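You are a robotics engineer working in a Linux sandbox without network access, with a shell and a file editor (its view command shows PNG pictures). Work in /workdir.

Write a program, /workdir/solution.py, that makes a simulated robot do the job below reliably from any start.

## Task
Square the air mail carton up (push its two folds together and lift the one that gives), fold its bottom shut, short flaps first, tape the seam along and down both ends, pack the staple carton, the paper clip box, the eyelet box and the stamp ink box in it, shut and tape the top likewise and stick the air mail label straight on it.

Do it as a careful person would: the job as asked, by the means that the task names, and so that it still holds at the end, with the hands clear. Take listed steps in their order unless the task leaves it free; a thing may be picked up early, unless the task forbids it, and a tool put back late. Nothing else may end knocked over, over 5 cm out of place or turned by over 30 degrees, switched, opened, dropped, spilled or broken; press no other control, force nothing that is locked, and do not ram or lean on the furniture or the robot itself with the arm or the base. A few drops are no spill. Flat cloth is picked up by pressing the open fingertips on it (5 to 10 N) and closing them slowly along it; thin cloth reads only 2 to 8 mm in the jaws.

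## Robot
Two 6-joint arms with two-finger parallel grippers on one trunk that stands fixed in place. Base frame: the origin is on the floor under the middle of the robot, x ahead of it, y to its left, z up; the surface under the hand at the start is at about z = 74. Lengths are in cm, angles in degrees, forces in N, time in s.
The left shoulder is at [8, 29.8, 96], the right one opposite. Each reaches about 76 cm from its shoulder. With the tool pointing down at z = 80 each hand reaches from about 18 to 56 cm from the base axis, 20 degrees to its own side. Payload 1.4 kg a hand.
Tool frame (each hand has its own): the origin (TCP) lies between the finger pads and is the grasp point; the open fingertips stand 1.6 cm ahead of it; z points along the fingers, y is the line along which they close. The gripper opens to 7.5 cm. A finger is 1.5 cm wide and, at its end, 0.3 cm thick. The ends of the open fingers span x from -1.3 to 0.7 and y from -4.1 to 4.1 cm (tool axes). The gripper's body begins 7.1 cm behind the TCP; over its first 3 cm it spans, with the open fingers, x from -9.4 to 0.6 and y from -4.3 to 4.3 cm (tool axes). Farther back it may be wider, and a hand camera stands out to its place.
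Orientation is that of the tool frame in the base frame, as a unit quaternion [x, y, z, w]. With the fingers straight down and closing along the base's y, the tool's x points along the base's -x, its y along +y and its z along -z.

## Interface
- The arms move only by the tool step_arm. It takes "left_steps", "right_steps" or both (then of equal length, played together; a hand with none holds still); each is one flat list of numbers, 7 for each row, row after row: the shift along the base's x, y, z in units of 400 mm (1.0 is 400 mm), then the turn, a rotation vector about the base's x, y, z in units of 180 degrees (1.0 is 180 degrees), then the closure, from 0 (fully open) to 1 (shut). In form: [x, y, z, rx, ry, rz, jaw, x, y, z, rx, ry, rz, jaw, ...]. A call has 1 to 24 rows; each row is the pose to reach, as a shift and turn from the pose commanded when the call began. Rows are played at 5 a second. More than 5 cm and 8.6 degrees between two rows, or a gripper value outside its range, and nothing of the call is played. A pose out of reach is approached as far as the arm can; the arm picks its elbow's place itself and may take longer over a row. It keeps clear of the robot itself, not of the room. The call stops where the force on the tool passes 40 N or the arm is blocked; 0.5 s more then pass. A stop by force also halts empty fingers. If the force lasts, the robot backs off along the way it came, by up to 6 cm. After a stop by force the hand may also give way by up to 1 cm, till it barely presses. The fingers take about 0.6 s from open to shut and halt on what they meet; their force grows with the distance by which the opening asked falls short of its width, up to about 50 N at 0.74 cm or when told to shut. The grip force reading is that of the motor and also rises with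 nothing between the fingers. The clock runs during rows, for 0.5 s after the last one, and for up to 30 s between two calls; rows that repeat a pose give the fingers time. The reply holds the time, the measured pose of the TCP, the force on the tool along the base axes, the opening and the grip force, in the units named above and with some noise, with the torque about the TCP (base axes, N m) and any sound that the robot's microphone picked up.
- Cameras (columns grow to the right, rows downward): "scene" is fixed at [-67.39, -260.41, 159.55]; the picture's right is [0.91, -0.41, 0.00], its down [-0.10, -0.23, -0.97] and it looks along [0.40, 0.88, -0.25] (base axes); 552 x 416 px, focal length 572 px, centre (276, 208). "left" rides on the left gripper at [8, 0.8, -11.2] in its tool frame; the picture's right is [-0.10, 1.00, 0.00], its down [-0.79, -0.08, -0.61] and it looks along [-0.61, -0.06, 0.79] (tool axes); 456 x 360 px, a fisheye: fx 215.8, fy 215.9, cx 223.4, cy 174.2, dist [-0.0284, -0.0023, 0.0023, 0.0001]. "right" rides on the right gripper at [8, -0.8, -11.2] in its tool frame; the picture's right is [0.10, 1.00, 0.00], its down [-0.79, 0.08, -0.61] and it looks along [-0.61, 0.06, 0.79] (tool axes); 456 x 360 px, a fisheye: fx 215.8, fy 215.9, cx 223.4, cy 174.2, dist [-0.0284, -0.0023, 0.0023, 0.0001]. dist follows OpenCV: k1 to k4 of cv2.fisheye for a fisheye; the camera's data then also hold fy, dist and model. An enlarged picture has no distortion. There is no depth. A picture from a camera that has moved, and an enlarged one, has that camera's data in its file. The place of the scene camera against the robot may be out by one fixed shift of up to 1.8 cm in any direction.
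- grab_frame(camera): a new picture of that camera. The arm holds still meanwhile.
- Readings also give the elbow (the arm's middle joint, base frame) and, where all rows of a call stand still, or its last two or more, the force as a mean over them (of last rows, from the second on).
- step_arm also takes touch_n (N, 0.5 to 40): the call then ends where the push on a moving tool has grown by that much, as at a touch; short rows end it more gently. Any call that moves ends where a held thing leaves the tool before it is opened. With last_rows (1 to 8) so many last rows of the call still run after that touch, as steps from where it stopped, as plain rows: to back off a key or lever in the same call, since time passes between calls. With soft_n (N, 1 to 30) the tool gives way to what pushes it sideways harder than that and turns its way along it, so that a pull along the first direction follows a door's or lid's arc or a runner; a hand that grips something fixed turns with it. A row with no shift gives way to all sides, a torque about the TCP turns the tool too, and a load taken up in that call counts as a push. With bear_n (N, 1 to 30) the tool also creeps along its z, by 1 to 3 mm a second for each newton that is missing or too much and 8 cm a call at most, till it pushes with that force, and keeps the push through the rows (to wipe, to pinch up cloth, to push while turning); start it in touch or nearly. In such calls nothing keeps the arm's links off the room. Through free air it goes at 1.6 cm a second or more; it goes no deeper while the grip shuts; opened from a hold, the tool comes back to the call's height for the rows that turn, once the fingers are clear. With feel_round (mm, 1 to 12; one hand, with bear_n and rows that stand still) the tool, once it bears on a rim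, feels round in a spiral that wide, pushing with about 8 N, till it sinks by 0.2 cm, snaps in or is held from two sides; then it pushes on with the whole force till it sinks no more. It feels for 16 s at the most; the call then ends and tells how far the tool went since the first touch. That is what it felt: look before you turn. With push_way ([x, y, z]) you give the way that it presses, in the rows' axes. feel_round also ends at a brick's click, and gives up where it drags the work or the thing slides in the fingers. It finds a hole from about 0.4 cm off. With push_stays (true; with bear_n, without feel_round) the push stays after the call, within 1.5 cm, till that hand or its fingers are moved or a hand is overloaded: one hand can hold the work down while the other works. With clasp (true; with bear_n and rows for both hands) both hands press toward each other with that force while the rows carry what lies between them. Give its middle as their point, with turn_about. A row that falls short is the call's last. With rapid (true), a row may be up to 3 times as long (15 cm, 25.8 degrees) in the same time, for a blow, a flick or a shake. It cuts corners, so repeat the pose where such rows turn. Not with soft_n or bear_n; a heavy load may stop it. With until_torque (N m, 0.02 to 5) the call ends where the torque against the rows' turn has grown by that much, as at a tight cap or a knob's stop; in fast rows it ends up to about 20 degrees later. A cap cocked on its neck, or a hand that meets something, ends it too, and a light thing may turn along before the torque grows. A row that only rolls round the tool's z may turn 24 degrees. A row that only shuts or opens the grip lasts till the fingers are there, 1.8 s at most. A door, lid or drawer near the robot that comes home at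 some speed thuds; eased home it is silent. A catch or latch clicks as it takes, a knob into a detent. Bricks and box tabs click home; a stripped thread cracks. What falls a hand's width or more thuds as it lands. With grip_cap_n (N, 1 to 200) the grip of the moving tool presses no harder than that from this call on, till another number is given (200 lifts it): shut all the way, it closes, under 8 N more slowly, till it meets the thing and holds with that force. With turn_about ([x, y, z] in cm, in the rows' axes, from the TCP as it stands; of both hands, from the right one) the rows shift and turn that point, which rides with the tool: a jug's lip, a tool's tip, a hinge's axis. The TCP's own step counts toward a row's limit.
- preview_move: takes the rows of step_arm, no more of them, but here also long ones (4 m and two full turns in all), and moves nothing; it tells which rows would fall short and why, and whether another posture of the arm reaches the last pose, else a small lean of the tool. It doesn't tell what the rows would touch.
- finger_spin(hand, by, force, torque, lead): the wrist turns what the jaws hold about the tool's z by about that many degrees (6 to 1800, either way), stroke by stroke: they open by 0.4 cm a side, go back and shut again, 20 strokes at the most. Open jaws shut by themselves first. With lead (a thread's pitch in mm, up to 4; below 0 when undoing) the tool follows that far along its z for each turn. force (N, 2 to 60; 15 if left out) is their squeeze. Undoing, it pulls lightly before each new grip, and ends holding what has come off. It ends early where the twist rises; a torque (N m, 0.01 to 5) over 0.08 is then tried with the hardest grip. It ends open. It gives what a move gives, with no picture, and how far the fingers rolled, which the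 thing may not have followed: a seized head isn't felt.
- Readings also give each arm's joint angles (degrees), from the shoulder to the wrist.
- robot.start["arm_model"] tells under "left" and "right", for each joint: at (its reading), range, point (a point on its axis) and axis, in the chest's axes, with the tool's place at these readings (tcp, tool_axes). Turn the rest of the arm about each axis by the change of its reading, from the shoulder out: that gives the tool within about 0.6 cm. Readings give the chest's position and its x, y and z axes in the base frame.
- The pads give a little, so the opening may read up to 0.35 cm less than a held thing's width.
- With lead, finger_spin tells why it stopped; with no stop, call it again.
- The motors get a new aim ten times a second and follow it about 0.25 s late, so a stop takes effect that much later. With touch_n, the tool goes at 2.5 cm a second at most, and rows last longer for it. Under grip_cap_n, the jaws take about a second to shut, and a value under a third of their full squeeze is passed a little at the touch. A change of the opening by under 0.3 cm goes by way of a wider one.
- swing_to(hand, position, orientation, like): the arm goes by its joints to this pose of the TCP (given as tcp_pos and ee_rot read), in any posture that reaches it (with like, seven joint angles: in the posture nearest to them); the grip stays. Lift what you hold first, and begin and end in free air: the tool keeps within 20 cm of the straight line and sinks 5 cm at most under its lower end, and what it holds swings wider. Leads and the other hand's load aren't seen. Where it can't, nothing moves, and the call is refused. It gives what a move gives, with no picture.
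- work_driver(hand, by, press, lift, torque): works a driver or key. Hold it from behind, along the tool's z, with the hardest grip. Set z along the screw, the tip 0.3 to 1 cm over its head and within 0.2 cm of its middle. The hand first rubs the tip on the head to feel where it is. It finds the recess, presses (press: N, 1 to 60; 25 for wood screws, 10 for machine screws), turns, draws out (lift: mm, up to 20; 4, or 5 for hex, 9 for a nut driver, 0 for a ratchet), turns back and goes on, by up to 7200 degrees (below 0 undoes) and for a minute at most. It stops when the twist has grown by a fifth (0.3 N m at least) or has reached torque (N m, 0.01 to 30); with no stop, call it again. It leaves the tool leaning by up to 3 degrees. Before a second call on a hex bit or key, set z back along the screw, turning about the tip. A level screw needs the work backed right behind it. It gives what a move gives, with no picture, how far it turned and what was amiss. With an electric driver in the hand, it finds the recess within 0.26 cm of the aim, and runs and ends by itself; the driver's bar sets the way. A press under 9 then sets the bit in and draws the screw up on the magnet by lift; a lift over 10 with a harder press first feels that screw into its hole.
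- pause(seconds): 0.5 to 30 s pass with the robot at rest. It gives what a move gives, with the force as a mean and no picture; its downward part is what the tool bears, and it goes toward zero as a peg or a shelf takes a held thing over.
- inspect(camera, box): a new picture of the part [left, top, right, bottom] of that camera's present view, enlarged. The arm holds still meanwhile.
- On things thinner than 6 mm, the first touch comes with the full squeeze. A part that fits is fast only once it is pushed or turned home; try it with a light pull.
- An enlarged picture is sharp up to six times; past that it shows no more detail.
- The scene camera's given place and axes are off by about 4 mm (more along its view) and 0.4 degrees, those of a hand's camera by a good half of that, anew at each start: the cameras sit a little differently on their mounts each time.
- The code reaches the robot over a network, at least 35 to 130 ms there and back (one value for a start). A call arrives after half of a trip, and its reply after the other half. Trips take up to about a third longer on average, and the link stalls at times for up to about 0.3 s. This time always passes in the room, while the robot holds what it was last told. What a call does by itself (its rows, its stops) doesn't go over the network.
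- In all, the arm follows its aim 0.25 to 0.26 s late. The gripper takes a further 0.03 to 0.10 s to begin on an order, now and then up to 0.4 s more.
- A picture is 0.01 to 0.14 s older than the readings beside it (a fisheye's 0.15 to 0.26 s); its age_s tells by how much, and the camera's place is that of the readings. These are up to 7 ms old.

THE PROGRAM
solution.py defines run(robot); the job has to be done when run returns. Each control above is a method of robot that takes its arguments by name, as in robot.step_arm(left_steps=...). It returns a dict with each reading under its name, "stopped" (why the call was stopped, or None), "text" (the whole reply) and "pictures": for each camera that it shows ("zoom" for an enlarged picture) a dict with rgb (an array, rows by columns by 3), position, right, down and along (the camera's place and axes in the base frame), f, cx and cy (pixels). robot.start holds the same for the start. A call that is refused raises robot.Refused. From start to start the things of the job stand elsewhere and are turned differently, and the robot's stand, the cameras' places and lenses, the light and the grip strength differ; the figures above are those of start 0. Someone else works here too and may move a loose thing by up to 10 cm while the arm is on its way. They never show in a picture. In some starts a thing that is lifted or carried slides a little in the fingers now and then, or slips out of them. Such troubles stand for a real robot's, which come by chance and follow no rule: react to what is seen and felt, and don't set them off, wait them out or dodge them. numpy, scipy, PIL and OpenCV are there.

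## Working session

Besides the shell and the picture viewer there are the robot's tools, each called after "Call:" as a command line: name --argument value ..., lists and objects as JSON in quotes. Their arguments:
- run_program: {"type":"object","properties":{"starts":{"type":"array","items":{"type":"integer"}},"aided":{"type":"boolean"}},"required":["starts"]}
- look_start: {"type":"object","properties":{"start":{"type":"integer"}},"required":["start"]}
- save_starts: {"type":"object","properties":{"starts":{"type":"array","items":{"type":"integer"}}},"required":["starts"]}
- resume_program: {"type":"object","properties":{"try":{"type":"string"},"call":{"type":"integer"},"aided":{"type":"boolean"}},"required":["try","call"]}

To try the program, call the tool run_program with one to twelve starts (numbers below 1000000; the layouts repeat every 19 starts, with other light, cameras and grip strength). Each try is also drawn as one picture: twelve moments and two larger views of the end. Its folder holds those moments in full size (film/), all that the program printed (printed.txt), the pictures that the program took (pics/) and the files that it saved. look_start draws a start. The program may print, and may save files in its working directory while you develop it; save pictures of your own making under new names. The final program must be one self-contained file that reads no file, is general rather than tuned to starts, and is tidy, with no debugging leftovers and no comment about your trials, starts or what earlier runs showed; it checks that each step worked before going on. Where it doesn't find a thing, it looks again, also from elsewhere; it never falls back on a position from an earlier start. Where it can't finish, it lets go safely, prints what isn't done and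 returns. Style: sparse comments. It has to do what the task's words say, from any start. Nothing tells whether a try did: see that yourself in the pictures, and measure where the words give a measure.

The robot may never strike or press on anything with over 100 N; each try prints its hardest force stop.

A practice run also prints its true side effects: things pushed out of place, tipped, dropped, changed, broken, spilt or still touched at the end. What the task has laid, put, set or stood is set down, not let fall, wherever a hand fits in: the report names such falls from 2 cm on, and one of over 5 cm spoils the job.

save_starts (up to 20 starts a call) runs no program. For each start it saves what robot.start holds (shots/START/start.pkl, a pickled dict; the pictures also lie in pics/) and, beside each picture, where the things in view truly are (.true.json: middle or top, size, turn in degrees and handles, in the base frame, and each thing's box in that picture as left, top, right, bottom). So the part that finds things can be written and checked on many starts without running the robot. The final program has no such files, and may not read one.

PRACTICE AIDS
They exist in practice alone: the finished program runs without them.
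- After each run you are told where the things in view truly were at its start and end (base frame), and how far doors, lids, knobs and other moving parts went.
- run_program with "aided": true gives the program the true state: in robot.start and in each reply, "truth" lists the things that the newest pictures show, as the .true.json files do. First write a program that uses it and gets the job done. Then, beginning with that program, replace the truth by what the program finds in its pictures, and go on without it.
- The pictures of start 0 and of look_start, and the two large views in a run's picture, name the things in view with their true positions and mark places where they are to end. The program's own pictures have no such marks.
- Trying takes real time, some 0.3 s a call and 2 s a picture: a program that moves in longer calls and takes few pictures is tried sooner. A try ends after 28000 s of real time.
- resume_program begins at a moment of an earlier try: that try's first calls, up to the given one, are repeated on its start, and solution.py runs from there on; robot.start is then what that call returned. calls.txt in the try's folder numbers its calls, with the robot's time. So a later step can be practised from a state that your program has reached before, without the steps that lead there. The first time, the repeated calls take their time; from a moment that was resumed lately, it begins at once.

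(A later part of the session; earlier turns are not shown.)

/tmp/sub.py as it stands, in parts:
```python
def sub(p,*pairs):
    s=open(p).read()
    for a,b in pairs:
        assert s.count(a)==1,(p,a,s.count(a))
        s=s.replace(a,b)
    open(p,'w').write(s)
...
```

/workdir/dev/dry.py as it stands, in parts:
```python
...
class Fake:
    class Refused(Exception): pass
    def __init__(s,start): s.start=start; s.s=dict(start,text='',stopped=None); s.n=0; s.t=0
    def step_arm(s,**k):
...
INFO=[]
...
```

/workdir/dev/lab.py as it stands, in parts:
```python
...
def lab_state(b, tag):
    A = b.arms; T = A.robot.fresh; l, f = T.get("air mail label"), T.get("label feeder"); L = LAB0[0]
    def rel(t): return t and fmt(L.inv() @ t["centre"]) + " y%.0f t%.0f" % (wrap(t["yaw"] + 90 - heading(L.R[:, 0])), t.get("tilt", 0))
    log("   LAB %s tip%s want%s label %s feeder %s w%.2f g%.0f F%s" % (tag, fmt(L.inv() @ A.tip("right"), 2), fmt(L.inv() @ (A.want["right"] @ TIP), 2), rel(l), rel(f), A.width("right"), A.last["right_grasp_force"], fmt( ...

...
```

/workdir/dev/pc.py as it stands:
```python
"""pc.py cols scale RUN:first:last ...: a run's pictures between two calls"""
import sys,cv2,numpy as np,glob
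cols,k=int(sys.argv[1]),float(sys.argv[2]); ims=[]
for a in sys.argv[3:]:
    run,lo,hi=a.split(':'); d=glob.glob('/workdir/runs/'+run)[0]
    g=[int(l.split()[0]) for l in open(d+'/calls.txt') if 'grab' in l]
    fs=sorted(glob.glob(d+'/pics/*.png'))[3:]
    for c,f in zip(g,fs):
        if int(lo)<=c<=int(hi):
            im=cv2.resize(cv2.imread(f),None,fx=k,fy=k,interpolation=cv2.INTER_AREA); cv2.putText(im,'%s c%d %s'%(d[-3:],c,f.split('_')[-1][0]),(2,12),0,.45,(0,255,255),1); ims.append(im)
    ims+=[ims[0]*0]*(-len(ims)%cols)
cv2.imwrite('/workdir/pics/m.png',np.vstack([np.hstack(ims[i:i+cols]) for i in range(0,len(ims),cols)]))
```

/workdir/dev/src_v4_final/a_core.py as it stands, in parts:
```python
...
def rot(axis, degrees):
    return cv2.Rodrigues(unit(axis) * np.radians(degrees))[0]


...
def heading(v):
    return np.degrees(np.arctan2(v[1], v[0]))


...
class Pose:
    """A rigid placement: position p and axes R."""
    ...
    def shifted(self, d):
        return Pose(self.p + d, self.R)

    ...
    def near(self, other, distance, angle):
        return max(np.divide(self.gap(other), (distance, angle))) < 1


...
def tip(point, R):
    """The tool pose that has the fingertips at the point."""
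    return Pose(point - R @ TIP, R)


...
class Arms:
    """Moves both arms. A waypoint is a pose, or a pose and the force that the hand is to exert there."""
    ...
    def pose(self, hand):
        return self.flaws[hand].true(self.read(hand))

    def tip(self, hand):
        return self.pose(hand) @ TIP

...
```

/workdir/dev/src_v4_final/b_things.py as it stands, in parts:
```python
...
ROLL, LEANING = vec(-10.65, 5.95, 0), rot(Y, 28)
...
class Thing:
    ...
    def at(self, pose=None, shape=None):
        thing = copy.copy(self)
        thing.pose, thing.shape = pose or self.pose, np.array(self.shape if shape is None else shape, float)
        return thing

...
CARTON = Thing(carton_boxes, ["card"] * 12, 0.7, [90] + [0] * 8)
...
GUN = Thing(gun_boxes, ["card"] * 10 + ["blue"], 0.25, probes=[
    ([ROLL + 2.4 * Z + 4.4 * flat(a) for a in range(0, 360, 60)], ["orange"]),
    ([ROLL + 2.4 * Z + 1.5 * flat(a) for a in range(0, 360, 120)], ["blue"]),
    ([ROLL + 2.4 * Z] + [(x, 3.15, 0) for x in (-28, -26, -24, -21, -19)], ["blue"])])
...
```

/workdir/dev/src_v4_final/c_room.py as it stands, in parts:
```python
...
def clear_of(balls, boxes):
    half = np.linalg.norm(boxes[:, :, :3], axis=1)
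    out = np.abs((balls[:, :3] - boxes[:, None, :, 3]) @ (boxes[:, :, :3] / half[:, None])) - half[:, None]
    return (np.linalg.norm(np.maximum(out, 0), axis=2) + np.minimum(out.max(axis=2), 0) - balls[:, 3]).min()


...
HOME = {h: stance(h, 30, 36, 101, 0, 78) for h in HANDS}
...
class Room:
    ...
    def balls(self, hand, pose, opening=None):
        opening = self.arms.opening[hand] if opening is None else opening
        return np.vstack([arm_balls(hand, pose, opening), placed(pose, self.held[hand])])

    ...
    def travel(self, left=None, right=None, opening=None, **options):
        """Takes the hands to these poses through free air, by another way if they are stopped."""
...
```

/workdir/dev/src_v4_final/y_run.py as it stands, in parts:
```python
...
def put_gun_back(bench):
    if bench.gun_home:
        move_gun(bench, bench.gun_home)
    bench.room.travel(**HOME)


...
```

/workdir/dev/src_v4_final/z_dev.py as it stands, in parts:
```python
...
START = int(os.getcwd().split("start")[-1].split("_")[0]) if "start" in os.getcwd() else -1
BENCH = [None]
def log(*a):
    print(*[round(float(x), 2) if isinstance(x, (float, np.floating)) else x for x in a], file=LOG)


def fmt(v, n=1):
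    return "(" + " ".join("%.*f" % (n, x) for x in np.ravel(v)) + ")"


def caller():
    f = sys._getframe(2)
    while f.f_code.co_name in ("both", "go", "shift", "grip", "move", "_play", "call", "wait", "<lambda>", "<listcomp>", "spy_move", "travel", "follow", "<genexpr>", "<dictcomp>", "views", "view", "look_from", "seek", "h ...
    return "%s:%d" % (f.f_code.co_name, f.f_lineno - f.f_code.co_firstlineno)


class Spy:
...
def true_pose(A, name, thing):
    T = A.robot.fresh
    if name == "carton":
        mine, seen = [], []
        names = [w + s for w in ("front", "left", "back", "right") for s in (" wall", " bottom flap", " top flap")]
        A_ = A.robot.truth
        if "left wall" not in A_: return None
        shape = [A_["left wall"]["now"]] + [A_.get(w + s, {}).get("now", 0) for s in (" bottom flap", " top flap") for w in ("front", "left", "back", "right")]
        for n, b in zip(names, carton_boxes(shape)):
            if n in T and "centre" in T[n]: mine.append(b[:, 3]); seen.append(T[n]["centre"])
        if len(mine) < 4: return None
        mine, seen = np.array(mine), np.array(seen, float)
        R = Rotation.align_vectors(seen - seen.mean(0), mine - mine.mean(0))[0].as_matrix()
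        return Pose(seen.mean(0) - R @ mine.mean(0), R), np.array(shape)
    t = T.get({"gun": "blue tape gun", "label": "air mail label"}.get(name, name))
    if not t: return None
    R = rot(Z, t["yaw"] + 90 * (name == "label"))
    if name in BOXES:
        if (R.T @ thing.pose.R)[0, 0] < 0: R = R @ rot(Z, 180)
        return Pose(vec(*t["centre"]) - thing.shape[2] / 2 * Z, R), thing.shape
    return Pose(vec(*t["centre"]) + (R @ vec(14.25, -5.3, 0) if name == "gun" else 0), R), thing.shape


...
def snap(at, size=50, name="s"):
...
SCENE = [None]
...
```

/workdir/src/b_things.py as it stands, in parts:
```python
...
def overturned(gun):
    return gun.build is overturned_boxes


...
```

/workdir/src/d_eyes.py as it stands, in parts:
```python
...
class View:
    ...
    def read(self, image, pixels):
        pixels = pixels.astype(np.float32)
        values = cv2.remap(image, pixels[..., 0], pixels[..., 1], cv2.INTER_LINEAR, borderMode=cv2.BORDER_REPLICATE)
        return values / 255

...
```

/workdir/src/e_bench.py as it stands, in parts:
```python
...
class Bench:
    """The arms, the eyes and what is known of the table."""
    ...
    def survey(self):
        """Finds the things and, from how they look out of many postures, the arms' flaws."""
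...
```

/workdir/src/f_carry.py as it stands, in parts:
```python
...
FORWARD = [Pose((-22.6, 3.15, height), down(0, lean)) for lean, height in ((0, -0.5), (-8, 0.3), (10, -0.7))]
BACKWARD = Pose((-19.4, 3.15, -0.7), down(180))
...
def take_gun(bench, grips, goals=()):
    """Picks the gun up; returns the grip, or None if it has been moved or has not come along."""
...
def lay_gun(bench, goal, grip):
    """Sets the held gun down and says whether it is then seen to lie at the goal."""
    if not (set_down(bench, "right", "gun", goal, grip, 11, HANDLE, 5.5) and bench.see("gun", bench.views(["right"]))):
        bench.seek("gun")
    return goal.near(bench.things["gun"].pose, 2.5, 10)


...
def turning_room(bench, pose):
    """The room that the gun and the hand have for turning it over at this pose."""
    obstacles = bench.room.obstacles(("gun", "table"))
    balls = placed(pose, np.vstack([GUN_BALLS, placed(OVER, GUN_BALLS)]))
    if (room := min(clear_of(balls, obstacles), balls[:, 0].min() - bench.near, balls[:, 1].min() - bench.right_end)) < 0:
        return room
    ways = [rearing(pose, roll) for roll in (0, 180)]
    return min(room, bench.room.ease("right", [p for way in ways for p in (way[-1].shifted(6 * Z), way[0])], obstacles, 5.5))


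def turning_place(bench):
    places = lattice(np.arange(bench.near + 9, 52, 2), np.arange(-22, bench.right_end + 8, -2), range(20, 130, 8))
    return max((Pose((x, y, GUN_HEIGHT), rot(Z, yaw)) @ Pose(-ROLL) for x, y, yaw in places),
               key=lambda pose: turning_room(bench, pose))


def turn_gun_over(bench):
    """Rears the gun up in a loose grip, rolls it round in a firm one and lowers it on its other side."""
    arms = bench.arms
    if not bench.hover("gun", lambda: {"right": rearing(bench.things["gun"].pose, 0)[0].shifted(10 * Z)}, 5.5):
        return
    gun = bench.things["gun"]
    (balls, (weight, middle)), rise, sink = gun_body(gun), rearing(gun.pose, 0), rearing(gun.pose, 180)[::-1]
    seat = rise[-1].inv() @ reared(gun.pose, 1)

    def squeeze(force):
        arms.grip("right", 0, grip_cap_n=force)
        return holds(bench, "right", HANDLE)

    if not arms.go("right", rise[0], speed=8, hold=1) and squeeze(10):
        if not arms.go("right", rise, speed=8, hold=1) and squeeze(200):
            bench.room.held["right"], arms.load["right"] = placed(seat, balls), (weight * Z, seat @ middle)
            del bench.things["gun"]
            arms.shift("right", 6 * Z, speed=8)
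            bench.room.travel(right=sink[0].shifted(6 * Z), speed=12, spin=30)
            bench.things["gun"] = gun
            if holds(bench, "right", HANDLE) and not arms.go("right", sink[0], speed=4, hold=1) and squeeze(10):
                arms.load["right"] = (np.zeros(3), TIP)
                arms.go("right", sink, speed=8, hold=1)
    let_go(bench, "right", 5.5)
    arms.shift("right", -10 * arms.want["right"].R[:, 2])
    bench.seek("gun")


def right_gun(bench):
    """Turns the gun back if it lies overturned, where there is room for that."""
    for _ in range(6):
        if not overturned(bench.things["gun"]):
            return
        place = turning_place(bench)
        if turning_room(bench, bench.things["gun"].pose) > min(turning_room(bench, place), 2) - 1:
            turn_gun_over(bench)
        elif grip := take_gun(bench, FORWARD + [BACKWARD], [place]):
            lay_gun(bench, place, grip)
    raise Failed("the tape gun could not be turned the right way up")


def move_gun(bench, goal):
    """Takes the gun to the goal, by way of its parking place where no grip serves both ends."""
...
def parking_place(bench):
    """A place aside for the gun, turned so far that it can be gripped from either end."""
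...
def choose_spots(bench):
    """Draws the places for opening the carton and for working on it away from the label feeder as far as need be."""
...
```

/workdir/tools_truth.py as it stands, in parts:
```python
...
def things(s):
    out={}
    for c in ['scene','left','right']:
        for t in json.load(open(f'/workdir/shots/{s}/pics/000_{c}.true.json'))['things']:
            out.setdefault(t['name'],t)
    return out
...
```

```bash
cd /workdir && sed -n 25,76p src/z_dev.py | cut -c1-200; sed -n 214,227p src/z_dev.py | cut -c1-200; cat > dev/dry_patch.py <<'E'
if os.environ.get('TURN'):
    def probe_turn(b):
        choose_spots(b); b.gun_park = parking_place(b); flatc=b.things['carton']
        for c in (flatc, CARTON.at(Pose((*b.spot[:2], 79.2), rot(Z, 140)), [90] * 9)):
            b.things['carton']=c; t=time.process_time(); p=turning_place(b)
            INFO.append('turn %s room %.1f park %.1f home %.1f (%.1fs)'%(fmt((*(p@ROLL)[:2],heading(p.R[:,0])),0),turning_room(b,p),turning_room(b,b.gun_park),turning_room(b,b.things['gun'].pose),time.process_time()-t))
    STEPS=(STEPS[0],('turn',probe_turn))
E
(TURN=1 python3 dev/dry.py 1 0 1 2 3 4 5 6 7 8 9 > /tmp/a.txt 2>&1 & TURN=1 python3 dev/dry.py 1 10 11 12 13 14 15 16 17 18 > /tmp/b.txt 2>&1; wait; cat /tmp/a.txt /tmp/b.txt | cut -c1-200)
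```

```text
class Spy:
    def __init__(self, robot):
        self.r, self.start, self.Refused, self.n, self.truth, self.fresh, self.t = robot, robot.start, robot.Refused, 0, {}, {}, 0
        self.note(robot.start)

    def note(self, r):
        if r.get("truth"):
            self.fresh = {t["name"].replace("air mail carton ", ""): t for t in r["truth"]}
            self.truth.update(self.fresh)
        self.t = r.get("time_s", self.t)

    def __getattr__(self, name):
        f = getattr(self.r, name)

        def call(**k):
            self.n += 1
            r = f(**k)
            self.note(r)
            if r.get("stopped") and "as much as was asked" not in r["stopped"]:
                log("   [%d] STOP %s" % (self.n, str(r["stopped"])[:150]))
            for line in r["text"].split("\n"):
                if line and not line.startswith(("left_", "right_", "time_s", "chest", "left joints", "right joints", "taken", "stopped", "stops so far")) and "times; it has" not in line:
                    log("   [%d] %s" % (self.n, line[:200]))
            return r
        return call


Arms.force = lambda self, hand: np.array(self.last.get(hand + "_mean force", self.last[hand + "_force"]))


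def state(A, tag="", hands=HANDS):
    s = "[%d] %s" % (A.robot.n, tag)
    for h in hands:
        p = A.pose(h)
        e, r = p.p - A.want[h].p, rotvec(p.R @ A.want[h].R.T)
        s += " | %s %s e%s%s F%s w%.1f" % (h[0], fmt(A.tip(h)), fmt(e), " r" + fmt(r, 0) if np.abs(r).max() > 2.5 else "", fmt(A.force(h), 0), A.width(h))
    log(s + "  " + angles(A))


def angles(A):
    skip = ("back wall", "right wall")
    return " ".join("%s=%.0f" % ("".join(w[0] for w in n.split()[:2]), t["now"]) for n, t in sorted(A.robot.fresh.items()) if abs(t.get("now", 0)) > 4 and n not in skip)


_move = Arms.move
def spy_move(self, left=None, right=None, **k):
    why = _move(self, left, right, **k)
    f = sys._getframe(1)
    state(self, ("~" if "travel" in (f.f_code.co_name, f.f_back.f_code.co_name) else "") + caller(), [h for h, p in zip(HANDS, (left, right)) if p is not None])
    if caller().split(":")[0] in SNAPS and SCENE[0] and os.path.exists("/workdir/dev/snap_%d" % START):
        snap(middle_of(BENCH[0].things["carton"]) + 5 * Z, SNAPS[caller().split(":")[0]], caller().split(":")[0])
    return why


SNAPS = {"roll": 45, "lay_label": 32, "put_in": 45, "hold_down": 45}


def snap(at, size=50, name="s"):
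    A, c = BENCH[0].arms, SCENE[0]
    d = np.array(at) - c["position"]
    z = d @ c["along"]
    u, v, s = c["cx"] + c["f"] * (d @ c["right"]) / z, c["cy"] + c["f"] * (d @ c["down"]) / z, c["f"] * size / z / 2
    pic = A.robot.inspect(camera="scene", box=[int(max(u - s, 0)), int(max(v - .75 * s, 0)), int(min(u + s, 552)), int(min(v + .75 * s, 416))])["pictures"]["zoom"]
    cv2.imwrite("s_%03d_%s.png" % (A.robot.n, name), pic["rgb"][:, :, ::-1])


Traceback (most recent call last):
  File "/workdir/dev/dry.py", line 94, in <module>
    print(k,'spot %.0f %.0f flat %.0f %.0f'%(*b.spot[:2],*b.flat_spot[:2]),'park',fmt((b.gun_park@ROLL)[:2],0),round(heading(b.gun_park.R[:,0])),'t=%.0f n=%d pics=%d cpu=%.0f'%(bot.t,bot.n,bot.pics,ti
                                                                                                                                                                                             ^^^^^^^^
AttributeError: 'Fake' object has no attribute 'pics'
Traceback (most recent call last):
  File "/workdir/dev/dry.py", line 94, in <module>
    print(k,'spot %.0f %.0f flat %.0f %.0f'%(*b.spot[:2],*b.flat_spot[:2]),'park',fmt((b.gun_park@ROLL)[:2],0),round(heading(b.gun_park.R[:,0])),'t=%.0f n=%d pics=%d cpu=%.0f'%(bot.t,bot.n,bot.pics,ti
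                                                                                                                                                                                             ^^^^^^^^
AttributeError: 'Fake' object has no attribute 'pics'
```

```bash
cd /workdir && sed -i 's/s.n=0; s.t=0/s.n=0; s.t=0; s.pics=0/' dev/dry.py; (TURN=1 python3 dev/dry.py 1 0 1 2 3 4 5 6 7 8 9 > /tmp/a.txt 2>&1 & TURN=1 python3 dev/dry.py 1 10 11 12 13 14 15 16 17 18 > /tmp/b.txt 2>&1; wait; cat /tmp/a.txt /tmp/b.txt | sed 's/spot.*park \[/park [/; s/t=0.*cpu=//' | cut -c1-200)
```

```text
0 spot 42 2 flat 42 -2 park (36 -40) 43 13 turn (35 -40 36) room 2.2 park 1.6 home -6.3 (5.1s) turn (33 -22 68) room 2.3 park 1.6 home -6.3 (6.8s) 
1 spot 42 2 flat 42 0 park (34 -52) 25 7 turn (31 -24 68) room 1.9 park -1.0 home -1.5 (2.9s) turn (31 -22 68) room 2.3 park -1.0 home -1.5 (2.9s) 
2 spot 42 2 flat 42 -2 park (31 -52) 25 5 turn (34 -26 60) room 2.3 park -8.5 home -6.9 (2.1s) turn (34 -26 60) room 2.3 park -8.5 home -6.9 (2.2s) 
3 spot 42 2 flat 42 -2 park (37 -40) 49 10 turn (38 -36 44) room 2.2 park 1.1 home -4.6 (3.7s) turn (34 -26 60) room 2.3 park 1.1 home -4.6 (4.7s) 
4 spot 42 4 flat 41 3 park (34 -38) 67 8 turn (33 -22 68) room 2.3 park -0.3 home -7.7 (3.3s) turn (33 -22 68) room 2.3 park -0.3 home -7.7 (3.3s) 
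5 spot 42 2 flat 39 -1 park (36 -38) 43 14 turn (35 -30 52) room 2.3 park 1.9 home -5.5 (6.3s) turn (33 -22 68) room 2.3 park 1.9 home -5.5 (6.5s) 
6 spot 36 2 flat 36 -2 park (35 -40) 43 14 turn (36 -40 36) room 2.3 park 1.6 home -4.5 (5.7s) turn (34 -26 60) room 2.3 park 1.6 home -4.5 (7.2s) 
7 spot 42 2 flat 42 -2 park (35 -40) 43 16 turn (36 -40 36) room 2.3 park 1.6 home -6.0 (6.6s) turn (34 -26 60) room 2.3 park 1.6 home -6.0 (7.4s) 
8 spot 42 2 flat 42 -2 park (36 -40) 43 17 turn (33 -22 68) room 2.3 park 1.6 home -7.7 (8.0s) turn (33 -22 68) room 2.3 park 1.6 home -7.7 (8.0s) 
9 spot 43 2 flat 43 -2 park (36 -40) 43 9 turn (43 -38 44) room 1.8 park -4.8 home -5.6 (3.4s) turn (39 -28 60) room 2.1 park -4.8 home -5.6 (4.5s) 
10 spot 43 2 flat 43 -2 park (36 -40) 49 6 turn (41 -32 52) room 2.0 park -3.3 home -6.6 (2.7s) turn (39 -28 60) room 2.1 park -3.3 home -6.6 (3.0s) 
11 spot 42 2 flat 42 -2 park (31 -40) 43 10 turn (32 -34 52) room 1.3 park -0.8 home -0.7 (3.6s) turn (34 -26 60) room 2.3 park -0.8 home -0.7 (4.9s) 
12 spot 42 2 flat 42 -1 park (34 -40) 49 9 turn (35 -30 52) room 2.3 park 1.0 home -6.7 (3.6s) turn (33 -22 68) room 2.3 park 1.0 home -6.7 (3.9s) 
13 spot 42 2 flat 42 -2 park (37 -40) 49 16 turn (34 -26 60) room 2.3 park 1.1 home -4.2 (6.8s) turn (34 -26 60) room 2.3 park 1.1 home -4.2 (7.2s) 
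14 spot 42 2 flat 42 -2 park (37 -40) 49 11 turn (34 -26 60) room 2.3 park 1.1 home -7.6 (4.8s) turn (34 -26 60) room 2.3 park 1.1 home -7.6 (4.7s) 
15 spot 42 2 flat 42 -2 park (28 -40) 55 10 turn (29 -38 44) room 1.0 park -0.1 home -7.5 (3.4s) turn (33 -22 68) room 2.3 park -0.1 home -7.5 (4.9s) 
16 spot 42 2 flat 42 -2 park (37 -40) 49 11 turn (38 -36 44) room 2.2 park 1.1 home -7.1 (4.5s) turn (34 -26 60) room 2.3 park 1.1 home -7.1 (5.5s) 
17 spot 42 2 flat 42 -2 park (36 -40) 49 10 turn (37 -36 44) room 2.2 park 1.1 home -6.6 (3.9s) turn (33 -22 68) room 2.3 park 1.1 home -6.6 (5.2s) 
18 spot 42 2 flat 42 -2 park (37 -40) 49 8 turn (38 -36 44) room 2.2 park 1.1 home -1.9 (2.8s) turn (34 -26 60) room 2.3 park 1.1 home -1.9 (3.7s) 
```

```bash
cd /workdir && cat > /tmp/e5.py <<'E'
exec(open('/tmp/sub.py').read())
sub('src/f_carry.py',
('''    if (room := min(clear_of(balls, obstacles), balls[:, 0].min() - bench.near, balls[:, 1].min() - bench.right_end)) < 0:
''','''    if (room := min(clear_of(balls, obstacles) - 1, *balls[:, :2].min(axis=0) - (bench.near, bench.right_end))) < 0:
'''),
('''        place = turning_place(bench)
        if turning_room(bench, bench.things["gun"].pose) > min(turning_room(bench, place), 2) - 1:
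''','''        pose, place = bench.things["gun"].pose, turning_place(bench)
        if pose.near(place, 2.5, 10) or turning_room(bench, pose) > 1.5:
'''))
E
python3 /tmp/e5.py; cat > dev/r9.py <<'E'
def gun_state(b, tag):
    t = b.arms.robot.fresh.get("blue tape gun"); g = b.things.get("gun")
    log("   GUN", tag, t and {k: t[k] for k in t if k in ("centre", "yaw", "tilt")}, g and ("over" if overturned(g) else "up", fmt(g.pose.p), round(heading(g.pose.R[:, 0]))), "grip %.0f" % b.arms.last["right_grasp_force"])
def run(robot):
    try:
        spy = Spy(robot); b = Bench(spy); SCENE[0] = robot.start["pictures"]["scene"]; BENCH[0] = b
        b.survey(); choose_spots(b); b.room.travel(**HOME); b.gun_park = parking_place(b)
        move = Arms.move
        def logged(self, *a, **k):
            why = move(self, *a, **k)
            if "turn_gun_over" in [sys._getframe(i).f_code.co_name for i in (1, 2, 3)]:
                gun_state(b, caller())
                if START in (225, 229): snap(self.tip("right") - 6 * Z, 55, "t")
            return why
        Arms.move = logged
        place = turning_place(b); log("PLACE", fmt(place.p), heading(place.R[:, 0]), turning_room(b, place))
        move_gun(b, place)
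        turn_gun_over(b); gun_state(b, "AFTER FIRST")
        if START % 2 and overturned(b.things["gun"]):
            goal = b.gun_park.shifted(4 * b.gun_park.R[:, 1])
            if grip := take_gun(b, FORWARD + [BACKWARD], [goal]): lay_gun(b, goal, grip)
            gun_state(b, "MOVED")
        put_gun_back(b); gun_state(b, "END")
    except Exception:
        log(traceback.format_exc())
E
./mk.sh dev/r9.py
```

```text
built
```

Call:
run_program --starts '[225,229,224,226]' --aided true

```text
start 225: the program ran to its end; ended at 250 s after 159 calls; force stops 0; side effects: none; picture: runs/070_start225/film.png
truly, at the start (base frame, cm): air mail carton middle [38.9, 4.5, 74.2], turned -80.0 degrees; staple carton middle [62.9, 28.4, 75.5], turned 180.0 degrees; air mail carton inside top [34.5, 3.7, 81.3], turned -80.0 degrees; paper clip box middle [49.2, 22.0, 75.2], turned 11.0 degrees; eyelet box middle [55.6, 40.8, 75.4], turned -86.0 degrees; stamp ink box middle [67.7, 17.1, 75.7], turned 90.0 degrees; air mail label middle [68.0, -34.3, 81.5], turned -63.0 degrees; air mail carton back bottom flap middle [33.0, -10.8, 75.1], turned to 0.0 degrees (shut 90.0, open 0.0); air mail carton front bottom flap middle [30.4, 2.9, 74.2], turned to 0.0 degrees (shut 90.0, open 0.0); air mail carton left bottom flap middle [30.2, 6.5, 74.8], turned to 0.0 degrees (shut 90.0, open 0.0); air mail carton right bottom flap middle [34.0, -14.2, 74.4], turned to -0.0 degrees (shut 90.0, open 0.0); air mail carton back wall middle [41.5, -9.3, 75.1], turned to 178.0 degrees (shut 90.0, open 0.0); air mail carton left wall middle [38.3, 8.0, 74.8], turned to 2.0 degrees (shut 90.0, open 0.0); air mail carton right wall middle [42.1, -12.7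, 74.4], turned to 2.0 degrees (shut 90.0, open 0.0); air mail carton back top flap middle [50.0, -7.7, 75.1], turned to 0.0 degrees (shut 90.0, open 0.0); air mail carton front top flap middle [47.4, 6.1, 74.2], turned to 0.0 degrees (shut 90.0, open 0.0)
truly, at the end (base frame, cm): air mail carton middle [38.9, 4.5, 74.2], turned -80.0 degrees; staple carton middle [62.9, 28.4, 75.5], turned 180.0 degrees; air mail carton inside top [34.5, 3.7, 81.3], turned -80.0 degrees; paper clip box middle [49.2, 22.0, 75.2], turned 11.0 degrees; eyelet box middle [55.6, 40.8, 75.4], turned -86.0 degrees; stamp ink box middle [67.7, 17.1, 75.7], turned 90.0 degrees; air mail label middle [68.0, -34.3, 81.5], turned -63.0 degrees; blue tape gun middle [43.5, -27.6, 76.9], turned 5.0 degrees; air mail carton right bottom flap middle [34.0, -14.2, 74.4], turned to -0.0 degrees (shut 90.0, open 0.0); air mail carton back bottom flap middle [33.0, -10.8, 75.1], turned to 0.0 degrees (shut 90.0, open 0.0); air mail carton right wall middle [42.1, -12.7, 74.4], turned to 2.0 degrees (shut 90.0, open 0.0); air mail carton back wall middle [41.5, -9.3, 75.1], turned to 178.0 degrees (shut 90.0, open 0.0); air mail carton left wall middle [38.3, 8.0, 74.8], turned to 2.0 degrees (shut 90.0, open 0.0); air mail carton left bottom flap middle [30.2, 6.5, 74.8], turned to 0.0 degrees (shut 90.0, open 0.0); air mail carton left top flap middle [46.4, 9.5, 74.8], turned to 0.0 degrees (shut 90.0, open 0.0); air mail carton front bottom flap middle [30.4, 2.9, 74.2], turned to 0.0 degrees (shut 90.0, open 0.0)
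truly, parts that move: air mail carton back bottom flap turns from 90 (shut) to 0 (open) degrees: 0 at the start, 0 to 0 on the way, 0 at the end; air mail carton front bottom flap turns from 90 (shut) to 0 (open) degrees: 0 at the start, 0 to 0 on the way, 0 at the end; air mail carton left bottom flap turns from 90 (shut) to 0 (open) degrees: 0 at the start, 0 to 0 on the way, 0 at the end; air mail carton right bottom flap turns from 90 (shut) to 0 (open) degrees: -0 at the start, -0 to -0 on the way, -0 at the end; air mail carton back wall turns from 90 (shut) to 0 (open) degrees: 178 at the start, 178 to 178 on the way, 178 at the end; air mail carton left wall turns from 90 (shut) to 0 (open) degrees: 2 at the start, 2 to 2 on the way, 2 at the end; air mail carton right wall turns from 90 (shut) to 0 (open) degrees: 2 at the start, 2 to 2 on the way, 2 at the end; air mail carton back top flap turns from 90 (shut) to 0 (open) degrees: 0 at the start, 0 to 0 on the way, 0 at the end

start 229: the program ran to its end; ended at 156 s after 103 calls; force stops 0; side effects: none; picture: runs/070_start229/film.png
truly, at the start (base frame, cm): air mail carton middle [25.1, 15.2, 74.2], turned -92.0 degrees; staple carton middle [22.6, 43.0, 75.5], turned -120.0 degrees; air mail carton inside top [20.6, 15.3, 81.3], turned -92.0 degrees; paper clip box middle [33.1, 40.1, 75.2], turned 62.0 degrees; eyelet box middle [50.4, 22.4, 75.4], turned -125.0 degrees; stamp ink box middle [46.8, 35.6, 75.7], turned -136.0 degrees; air mail label middle [43.5, -40.0, 81.5], turned -90.0 degrees; air mail carton back wall middle [24.7, 1.2, 75.1], turned to 178.0 degrees (shut 90.0, open 0.0); air mail carton back top flap middle [33.3, 0.9, 75.1], turned to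 0.0 degrees (shut 90.0, open 0.0); air mail carton right wall middle [24.6, -2.3, 74.4], turned to 2.0 degrees (shut 90.0, open 0.0); air mail carton right top flap middle [32.8, -2.6, 74.4], turned to -0.0 degrees (shut 90.0, open 0.0); air mail carton back bottom flap middle [16.0, 1.4, 75.1], turned to 0.0 degrees (shut 90.0, open 0.0); air mail carton right bottom flap middle [16.3, -2.1, 74.4], turned to -0.0 degrees (shut 90.0, open 0.0); air mail carton front top flap middle [33.7, 14.9, 74.2], turned to 0.0 degrees (shut 90.0, open 0.0); air mail carton left wall middle [25.2, 18.7, 74.8], turned to 2.0 degrees (shut 90.0, open 0.0); air mail carton left top flap middle [33.4, 18.4, 74.8], turned to 0.0 degrees (shut 90.0, open 0.0)
truly, at the end (base frame, cm): air mail carton middle [25.1, 15.2, 74.2], turned -92.0 degrees; staple carton middle [22.6, 43.0, 75.5], turned -120.0 degrees; air mail carton inside top [20.6, 15.3, 81.3], turned -92.0 degrees; paper clip box middle [33.1, 40.1, 75.2], turned 62.0 degrees; eyelet box middle [50.4, 22.4, 75.4], turned -125.0 degrees; stamp ink box middle [46.8, 35.6, 75.7], turned -136.0 degrees; air mail label middle [43.5, -40.0, 81.5], turned -90.0 degrees; air mail carton left wall middle [25.2, 18.7, 74.8], turned to 2.0 degrees (shut 90.0, open 0.0); air mail carton left top flap middle [33.4, 18.4, 74.8], turned to 0.0 degrees (shut 90.0, open 0.0); air mail carton left bottom flap middle [17.0, 18.9, 74.8], turned to 0.0 degrees (shut 90.0, open 0.0); air mail carton front top flap middle [33.7, 14.9, 74.2], turned to 0.0 degrees (shut 90.0, open 0.0); air mail carton front bottom flap middle [16.5, 15.4, 74.2], turned to 0.0 degrees (shut 90.0, open 0.0); air mail carton back wall middle [24.7, 1.2, 75.1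], turned to 178.0 degrees (shut 90.0, open 0.0); air mail carton right wall middle [24.6, -2.3, 74.4], turned to 2.0 degrees (shut 90.0, open 0.0); air mail carton right top flap middle [32.8, -2.6, 74.4], turned to -0.0 degrees (shut 90.0, open 0.0); air mail carton back top flap middle [33.3, 0.9, 75.1], turned to 0.0 degrees (shut 90.0, open 0.0)
truly, parts that move: air mail carton back wall turns from 90 (shut) to 0 (open) degrees: 178 at the start, 178 to 178 on the way, 178 at the end; air mail carton back top flap turns from 90 (shut) to 0 (open) degrees: 0 at the start, 0 to 0 on the way, 0 at the end; air mail carton right wall turns from 90 (shut) to 0 (open) degrees: 2 at the start, 2 to 2 on the way, 2 at the end; air mail carton right top flap turns from 90 (shut) to 0 (open) degrees: -0 at the start, -0 to -0 on the way, -0 at the end; air mail carton back bottom flap turns from 90 (shut) to 0 (open) degrees: 0 at the start, 0 to 0 on the way, 0 at the end; air mail carton right bottom flap turns from 90 (shut) to 0 (open) degrees: -0 at the start, -0 to -0 on the way, -0 at the end; air mail carton front top flap turns from 90 (shut) to 0 (open) degrees: 0 at the start, 0 to 0 on the way, 0 at the end; air mail carton left wall turns from 90 (shut) to 0 (open) degrees: 2 at the start, 2 to 2 on the way, 2 at the end

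start 224: the program ran to its end; ended at 209 s after 117 calls; force stops 0; side effects: none; picture: runs/070_start224/film.png
truly, at the start (base frame, cm): air mail carton middle [36.2, 4.0, 74.2], turned -61.0 degrees; staple carton middle [55.2, 34.6, 75.5], turned 37.0 degrees; air mail carton inside top [32.3, 1.8, 81.3], turned -61.0 degrees; paper clip box middle [24.0, 30.7, 75.2], turned 117.0 degrees; eyelet box middle [34.9, 25.6, 75.4], turned -20.0 degrees; stamp ink box middle [41.9, 40.2, 75.7], turned 157.0 degrees; air mail label middle [41.8, -48.8, 81.5], turned -113.0 degrees; air mail carton front bottom flap middle [28.7, -0.2, 74.2], turned to 0.0 degrees (shut 90.0, open 0.0); air mail carton left bottom flap middle [27.3, 3.1, 74.8], turned to 0.0 degrees (shut 90.0, open 0.0); air mail carton back bottom flap middle [35.5, -12.4, 75.1], turned to 0.0 degrees (shut 90.0, open 0.0); air mail carton left wall middle [34.5, 7.1, 74.8], turned to 2.0 degrees (shut 90.0, open 0.0); air mail carton back wall middle [43.0, -8.2, 75.1], turned to 178.0 degrees (shut 90.0, open 0.0); air mail carton right bottom flap middle [37.5, -15.3, 74.4], turned to -0.0 degrees (shut 90.0, open 0.0); air mail carton right wall middle [44.8, -11.3, 74.4], turned to 2.0 degrees (shut 90.0, open 0.0); air mail carton left top flap middle [41.7, 11.1, 74.8], turned to 0.0 degrees (shut 90.0, open 0.0); air mail carton front top flap middle [43.7, 8.2, 74.2], turned to 0.0 degrees (shut 90.0, open 0.0)
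truly, at the end (base frame, cm): air mail carton middle [36.2, 4.0, 74.2], turned -61.0 degrees; staple carton middle [55.2, 34.6, 75.5], turned 37.0 degrees; air mail carton inside top [32.3, 1.8, 81.3], turned -61.0 degrees; paper clip box middle [24.0, 30.7, 75.2], turned 117.0 degrees; eyelet box middle [34.9, 25.6, 75.4], turned -20.0 degrees; stamp ink box middle [41.9, 40.2, 75.7], turned 157.0 degrees; air mail label middle [41.8, -48.8, 81.5], turned -113.0 degrees; blue tape gun middle [45.9, -29.1, 76.9], turned 1.0 degrees; label feeder middle [44.2, -49.9, 77.7], turned -113.0 degrees; air mail carton right bottom flap middle [37.5, -15.3, 74.4], turned to -0.0 degrees (shut 90.0, open 0.0); air mail carton back bottom flap middle [35.5, -12.4, 75.1], turned to 0.0 degrees (shut 90.0, open 0.0); air mail carton left top flap middle [41.7, 11.1, 74.8], turned to 0.0 degrees (shut 90.0, open 0.0); air mail carton right wall middle [44.8, -11.3, 74.4], turned to 2.0 degrees (shut 90.0, open 0.0); air mail carton left wall middle [34.5, 7.1, 74.8], turned to 2.0 degrees (shut 90.0, open 0.0); air mail carton back wall middle [43.0, -8.2, 75.1], turned to 178.0 degrees (shut 90.0, open 0.0); air mail carton front top flap middle [43.7, 8.2, 74.2], turned to 0.0 degrees (shut 90.0, open 0.0)
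truly, parts that move: air mail carton front bottom flap turns from 90 (shut) to 0 (open) degrees: 0 at the start, 0 to 0 on the way, 0 at the end; air mail carton left bottom flap turns from 90 (shut) to 0 (open) degrees: 0 at the start, 0 to 0 on the way, 0 at the end; air mail carton back bottom flap turns from 90 (shut) to 0 (open) degrees: 0 at the start, 0 to 0 on the way, 0 at the end; air mail carton left wall turns from 90 (shut) to 0 (open) degrees: 2 at the start, 2 to 2 on the way, 2 at the end; air mail carton back wall turns from 90 (shut) to 0 (open) degrees: 178 at the start, 178 to 178 on the way, 178 at the end; air mail carton right bottom flap turns from 90 (shut) to 0 (open) degrees: -0 at the start, -0 to -0 on the way, -0 at the end; air mail carton right wall turns from 90 (shut) to 0 (open) degrees: 2 at the start, 2 to 2 on the way, 2 at the end; air mail carton left top flap turns from 90 (shut) to 0 (open) degrees: 0 at the start, 0 to 0 on the way, 0 at the end

start 226: the program ran to its end; ended at 189 s after 100 calls; force stops 0; side effects: none; picture: runs/070_start226/film.png
truly, at the start (base frame, cm): staple carton middle [30.2, 15.8, 75.5], turned 84.0 degrees; air mail carton inside top [48.5, -4.1, 81.3], turned 158.0 degrees; paper clip box middle [55.6, 34.3, 75.2], turned -170.0 degrees; eyelet box middle [42.1, 14.7, 75.4], turned -106.0 degrees; stamp ink box middle [38.2, 28.8, 75.7], turned -50.0 degrees; air mail label middle [52.9, -48.7, 81.5], turned -59.0 degrees; blue tape gun middle [38.9, -30.4, 76.9], turned 4.0 degrees; label feeder middle [55.1, -47.4, 77.7], turned -59.0 degrees; air mail carton front top flap middle [43.5, -16.3, 74.2], turned to 0.0 degrees (shut 90.0, open 0.0);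 air mail carton back top flap middle [30.6, -10.9, 75.1], turned to 0.0 degrees (shut 90.0, open 0.0); air mail carton left top flap middle [46.9, -17.2, 74.8], turned to 0.0 degrees (shut 90.0, open 0.0); air mail carton right top flap middle [27.5, -9.2, 74.4], turned to -0.0 degrees (shut 90.0, open 0.0)
truly, at the end (base frame, cm): staple carton middle [30.2, 15.8, 75.5], turned 84.0 degrees; air mail carton inside top [48.5, -4.1, 81.3], turned 158.0 degrees; paper clip box middle [55.6, 34.3, 75.2], turned -170.0 degrees; eyelet box middle [42.1, 14.7, 75.4], turned -106.0 degrees; stamp ink box middle [38.2, 28.8, 75.7], turned -50.0 degrees; air mail label middle [52.9, -48.7, 81.5], turned -59.0 degrees; blue tape gun middle [38.9, -30.6, 76.9], turned 3.0 degrees; air mail carton front top flap middle [43.5, -16.3, 74.2], turned to 0.0 degrees (shut 90.0, open 0.0); air mail carton back top flap middle [30.6, -10.9, 75.1], turned to 0.0 degrees (shut 90.0, open 0.0); air mail carton left top flap middle [46.9, -17.2, 74.8], turned to 0.0 degrees (shut 90.0, open 0.0); label feeder middle [55.1, -47.4, 77.7], turned -59.0 degrees; air mail carton back bottom flap middle [37.1, 5.0, 75.1], turned to 0.0 degrees (shut 90.0, open 0.0); air mail carton back wall middle [33.9, -3.0, 75.1], turned to 178.0 degrees (shut 90.0, open 0.0); air mail carton left wall middle [50.1, -9.6, 74.8], turned to 2.0 degrees (shut 90.0, open 0.0); air mail carton right wall middle [30.6, -1.6, 74.4], turned to 2.0 degrees (shut 90.0, open 0.0)
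truly, parts that move: air mail carton front top flap turns from 90 (shut) to 0 (open) degrees: 0 at the start, 0 to 0 on the way, 0 at the end; air mail carton back top flap turns from 90 (shut) to 0 (open) degrees: 0 at the start, 0 to 0 on the way, 0 at the end; air mail carton left top flap turns from 90 (shut) to 0 (open) degrees: 0 at the start, 0 to 0 on the way, 0 at the end; air mail carton right top flap turns from 90 (shut) to 0 (open) degrees: -0 at the start, -0 to -0 on the way, -0 at the end; air mail carton right bottom flap turns from 90 (shut) to 0 (open) degrees: -0 at the start, -0 to -0 on the way, -0 at the end; air mail carton back bottom flap turns from 90 (shut) to 0 (open) degrees: 0 at the start, 0 to 0 on the way, 0 at the end; air mail carton back wall turns from 90 (shut) to 0 (open) degrees: 178 at the start, 178 to 178 on the way, 178 at the end; air mail carton left wall turns from 90 (shut) to 0 (open) degrees: 2 at the start, 2 to 2 on the way, 2 at the end
```

```bash
cd /workdir && for s in 224 225 226 229; do echo == $s; grep -E "PLACE|AFTER|MOVED|END|STOP|Error|Failed|thud|left the|sound" runs/070_start$s/log.txt | cut -c1-190; done; grep -A22 "turn_gun_over" runs/070_start224/log.txt | grep -E "^\[.*(turn_gun|squeeze)|grip [0-9]" | sed -E 's/GUN [^ ]+ //; s/\(.(up|over).*\) grip/grip/' | head -22 | cut -c1-150; tail -8 runs/070_start229/log.txt | cut -c1-200; python3 - <<'E'
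import cv2,glob,numpy as np
fs=sorted(glob.glob('/workdir/runs/070_start225/s_*_t.png'))
ims=[cv2.resize(cv2.imread(f),(256,192)) for f in fs][:24]
for im,f in zip(ims,fs): cv2.putText(im,f[-9:-6],(2,12),0,.45,(0,255,255),1)
ims+=[ims[0]*0]*(-len(ims)%6)
cv2.imwrite('/workdir/pics/m.png',np.vstack([np.hstack(ims[i:i+6]) for i in range(0,len(ims),6)]))
E
```

```text
== 224
PLACE (40.8 -34.9 76.9) 44.0 0.95
   GUN AFTER FIRST {'centre': [28.5, -42.9, 76.7], 'yaw': 45.0, 'tilt': 176} ('over', '(39.9 -34.3 76.9)', 43) grip 38
   [90] STOP stopped in row 8 (right hand): the held thing left the tool; the commanded pose is now the measured one
   GUN END {'centre': [45.9, -29.1, 76.9], 'yaw': 1.0, 'tilt': 0} ('up', '(59.9 -34.2 76.9)', 0) grip 0
== 225
PLACE (49.8 -32.9 76.9) 44.0 2.17
   GUN AFTER FIRST {'centre': [37.5, -40.8, 76.7], 'yaw': 45.0, 'tilt': 176} ('over', '(48.7 -31.9 76.9)', 45) grip 45
   GUN MOVED {'centre': [34.7, -42.4, 76.7], 'yaw': 50.0, 'tilt': 176} ('over', '(45.2 -32.6 76.9)', 49) grip 34
   GUN END {'centre': [43.5, -27.6, 76.9], 'yaw': 5.0, 'tilt': 0} ('up', '(57.9 -31.5 76.9)', 5) grip 0
== 226
PLACE (46.8 -30.9 76.9) 44.0 2.17
   GUN AFTER FIRST {'centre': [34.7, -38.8, 76.7], 'yaw': 46.0, 'tilt': 176} ('over', '(45.9 -30.1 76.9)', 45) grip 44
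   GUN END {'centre': [38.9, -30.6, 76.9], 'yaw': 3.0, 'tilt': 0} ('up', '(53.2 -35.4 76.9)', 3) grip 0
== 229
PLACE (39.5 -16.4 76.9) 68.0 1.78
   GUN AFTER FIRST {'centre': [31.9, -29.1, 76.7], 'yaw': 68.0, 'tilt': 176} ('over', '(38.5 -16.6 76.9)', 68) grip 43
    raise Failed(f"the {name} is not to be seen")
<run_path>.Failed: the gun is not to be seen
   {'centre': [27.1, -40.7, 76.9], 'yaw': 44.0, 'tilt': 0} grip 0
   {'centre': [33.6, -34.6, 87.9], 'yaw': 44.0, 'tilt': 58} grip 10
   {'centre': [34.2, -34.0, 94.9], 'yaw': 43.0, 'tilt': 56} None grip 53
   {'centre': [34.7, -37.8, 92.9], 'yaw': 45.0, 'tilt': 125} None grip 54
   {'centre': [35.0, -37.7, 87.5], 'yaw': 44.0, 'tilt': 126} grip 53
   {'centre': [28.6, -43.0, 76.7], 'yaw': 45.0, 'tilt': 176} grip 13
   {'centre': [28.6, -43.0, 76.7], 'yaw': 45.0, 'tilt': 176} grip 12
   {'centre': [28.5, -42.9, 76.7], 'yaw': 45.0, 'tilt': 176} grip 0
   FIRST {'centre': [28.5, -42.9, 76.7], 'yaw': 45.0, 'tilt': 176} grip 38
   {'centre': [28.5, -42.9, 76.7], 'yaw': 45.0, 'tilt': 176} grip 0
   {'centre': [34.2, -36.1, 87.3], 'yaw': 45.0, 'tilt': 126} grip 11
   {'centre': [35.3, -35.8, 94.3], 'yaw': 43.0, 'tilt': 128} None grip 53
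   {'centre': [31.8, -34.6, 93.2], 'yaw': 43.0, 'tilt': 59} None grip 53
   {'centre': [32.3, -34.6, 87.9], 'yaw': 42.0, 'tilt': 58} grip 53
   {'centre': [26.5, -40.8, 77.3], 'yaw': 42.0, 'tilt': 6} grip 14
   {'centre': [26.5, -40.8, 77.3], 'yaw': 42.0, 'tilt': 6} grip 13
   {'centre': [26.3, -41.0, 76.9], 'yaw': 43.0, 'tilt': 0} grip 0
    bench.seek("gun")
    ~~~~~~~~~~^^^^^^^
  File "solution.py", line 2381, in spy_seek
    views = _seek(self, name, *a, **k)
  File "solution.py", line 1037, in seek
    raise Failed(f"the {name} is not to be seen")
<run_path>.Failed: the gun is not to be seen
```

View /workdir/pics/m.png

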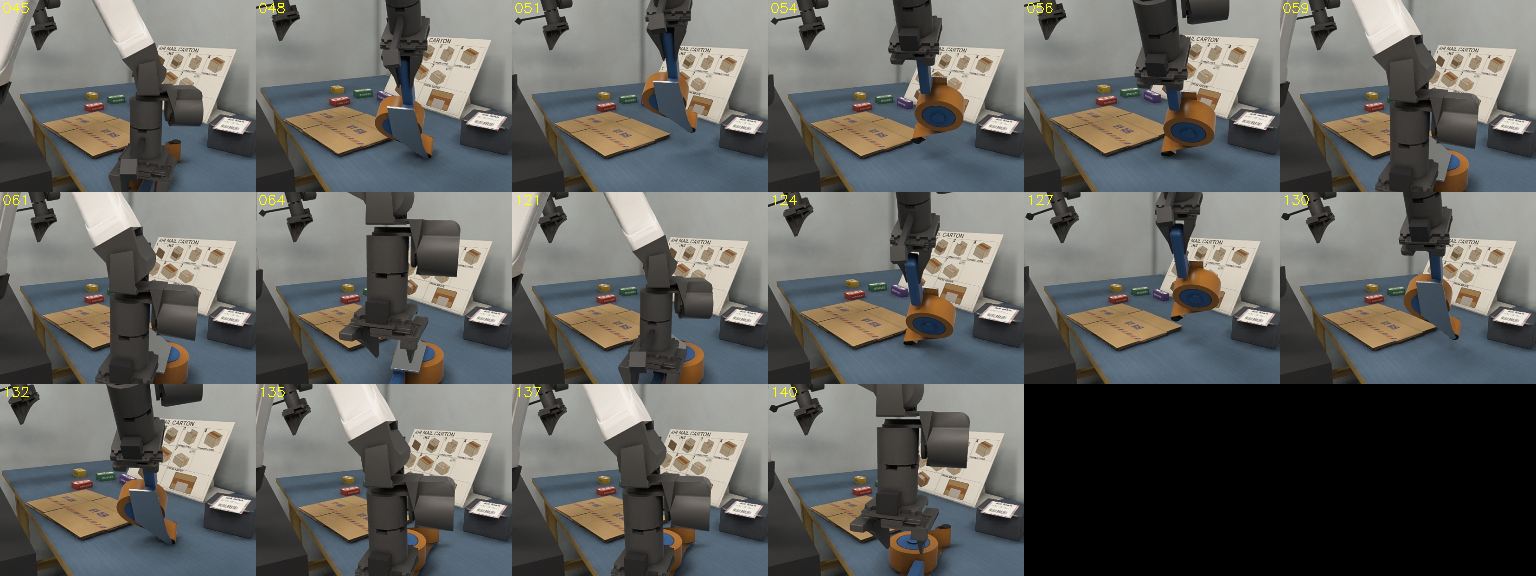

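```bash
cd /workdir && sed -n '/AFTER FIRST/,/Traceback/p' runs/070_start229/log.txt | cut -c1-170 | head -50; python3 dev/pc.py 4 0.8 070_start229:72:103
```

```text
   GUN AFTER FIRST {'centre': [31.9, -29.1, 76.7], 'yaw': 68.0, 'tilt': 176} ('over', '(38.5 -16.6 76.9)', 68) grip 43
[71] logged:1 | r (27.0 -36.1 84.8) e(-0.1 0.0 -0.0) F(0 -0 1) w5.5  
[72] SEE gun (38.5 -16.6 76.9) hd 68 UNSURE 0.17/56 0.11/54 0.35/30 0.31/25 ERR(-3.6 1.3 0.2)(-0.0 0.0 -0.1)
[73] logged:1 | l (29.6 31.7 99.6) e(-0.0 0.0 0.0) F(1 0 2) w0.0 | r (29.6 -31.7 99.5) e(-0.0 0.0 -0.0) F(0 -1 -1) w0.0  
[76] logged:1 | l (28.4 36.1 100.2) e(-0.1 0.1 -0.2) F(-1 -1 -2) w0.0 | r (28.4 -36.0 100.3) e(-0.1 -0.0 -0.1) F(-1 0 -2) w0.0  
[78] SEE gun (38.6 -16.6 76.9) hd 68 seek4 0.11/41 0.13/116 0.04/36 0.00/109 0.44/140 0.44/140 0.00/104 0.44/139 ERR(-3.5 1.2 0.2)(-0.0 0.0 -0.5)
[79] logged:1 | r (27.2 -36.1 84.7) e(0.0 0.1 -0.1) F(-0 1 2) w5.5  
[80] logged:1 | r (27.0 -36.0 77.4) e(-0.2 0.1 0.1) F(-0 -0 2) w5.5  
[81] logged:1 | r (27.4 -36.4 75.2) e(0.2 -0.3 0.4) F(-1 -1 5) w5.5  
[82] logged:1 | r (27.3 -36.5 75.2) e(0.2 -0.3 0.4) F(-1 -0 7) w2.2  
[84] logged:1 | r (27.0 -36.0 85.8) e(-0.1 0.2 0.0) F(1 -1 -5) w2.2  
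[85] logged:1 | r (23.7 -56.9 85.9) e(-0.1 0.2 0.1) F(-0 1 -4) w2.2  
[86] logged:1 | r (24.3 -56.7 79.1) e(0.4 0.2 2.0) r(3 -4 -0) F(-10 -3 11) w2.2  
[87] logged:1 | r (24.4 -56.4 77.2) e(1.9 0.4 2.3) r(5 -9 -0) F(-12 -3 17) w2.2  
[88] logged:1 | r (24.4 -56.4 77.0) e(1.8 0.5 2.1) r(5 -10 -1) F(-12 -5 21) w2.2  
[89] logged:1 | r (22.6 -56.7 75.0) e(0.2 0.3 0.2) F(-3 -2 9) w5.5  
[90] logged:1 | r (22.1 -56.9 85.8) e(-0.2 0.1 -0.0) F(0 -0 -1) w5.5  
[91] SEE gun (43.1 -48.2 76.9) hd 31 UNSURE 0.19/23 0.09/17 0.07/16 0.12/17 ERR(-4.0 4.0 -2.0)(0.0 0.0 8.0)
[92] logged:1 | l (29.6 31.7 99.5) e(0.0 0.0 -0.0) F(1 -0 1) w0.0 | r (29.6 -31.6 99.6) e(0.0 0.1 0.0) F(1 -0 -1) w0.0  
[95] logged:1 | l (28.4 36.0 100.3) e(-0.0 -0.0 -0.1) F(-1 -1 -1) w0.0 | r (28.5 -35.9 100.4) e(-0.0 0.1 -0.1) F(-0 1 -1) w0.0  
[98] logged:1 | l (38.9 33.8 105.6) e(-0.1 -0.2 -0.1) F(-1 1 -2) w0.0 | r (38.9 -33.8 105.6) e(-0.1 0.2 -0.1) F(-2 -0 -1) w0.0  
[101] logged:1 | l (27.6 21.4 103.7) e(-0.1 0.0 -0.0) F(1 -1 1) w0.0 | r (27.4 -21.3 103.7) e(-0.2 0.0 -0.0) F(1 1 1) w0.0  
SEEK FAILED gun 0.11/34 0.05/18 0.10/31 0.00/14 0.11/33 0.08/24 0.12/36 0.11/25
Traceback (most recent call last):Traceback (most recent call last):
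  File "/workdir/dev/pc.py", line 12, in <module>
    cv2.imwrite('/workdir/pics/m.png',np.vstack([np.hstack(ims[i:i+cols]) for i in range(0,len(ims),cols)]))
                                                 ~~~~~~~~~^^^^^^^^^^^^^^^
ValueError: all the input array dimensions except for the concatenation axis must match exactly, but along dimension 0, the array at index 0 has size 288 and the array at index 2 has size 333
```

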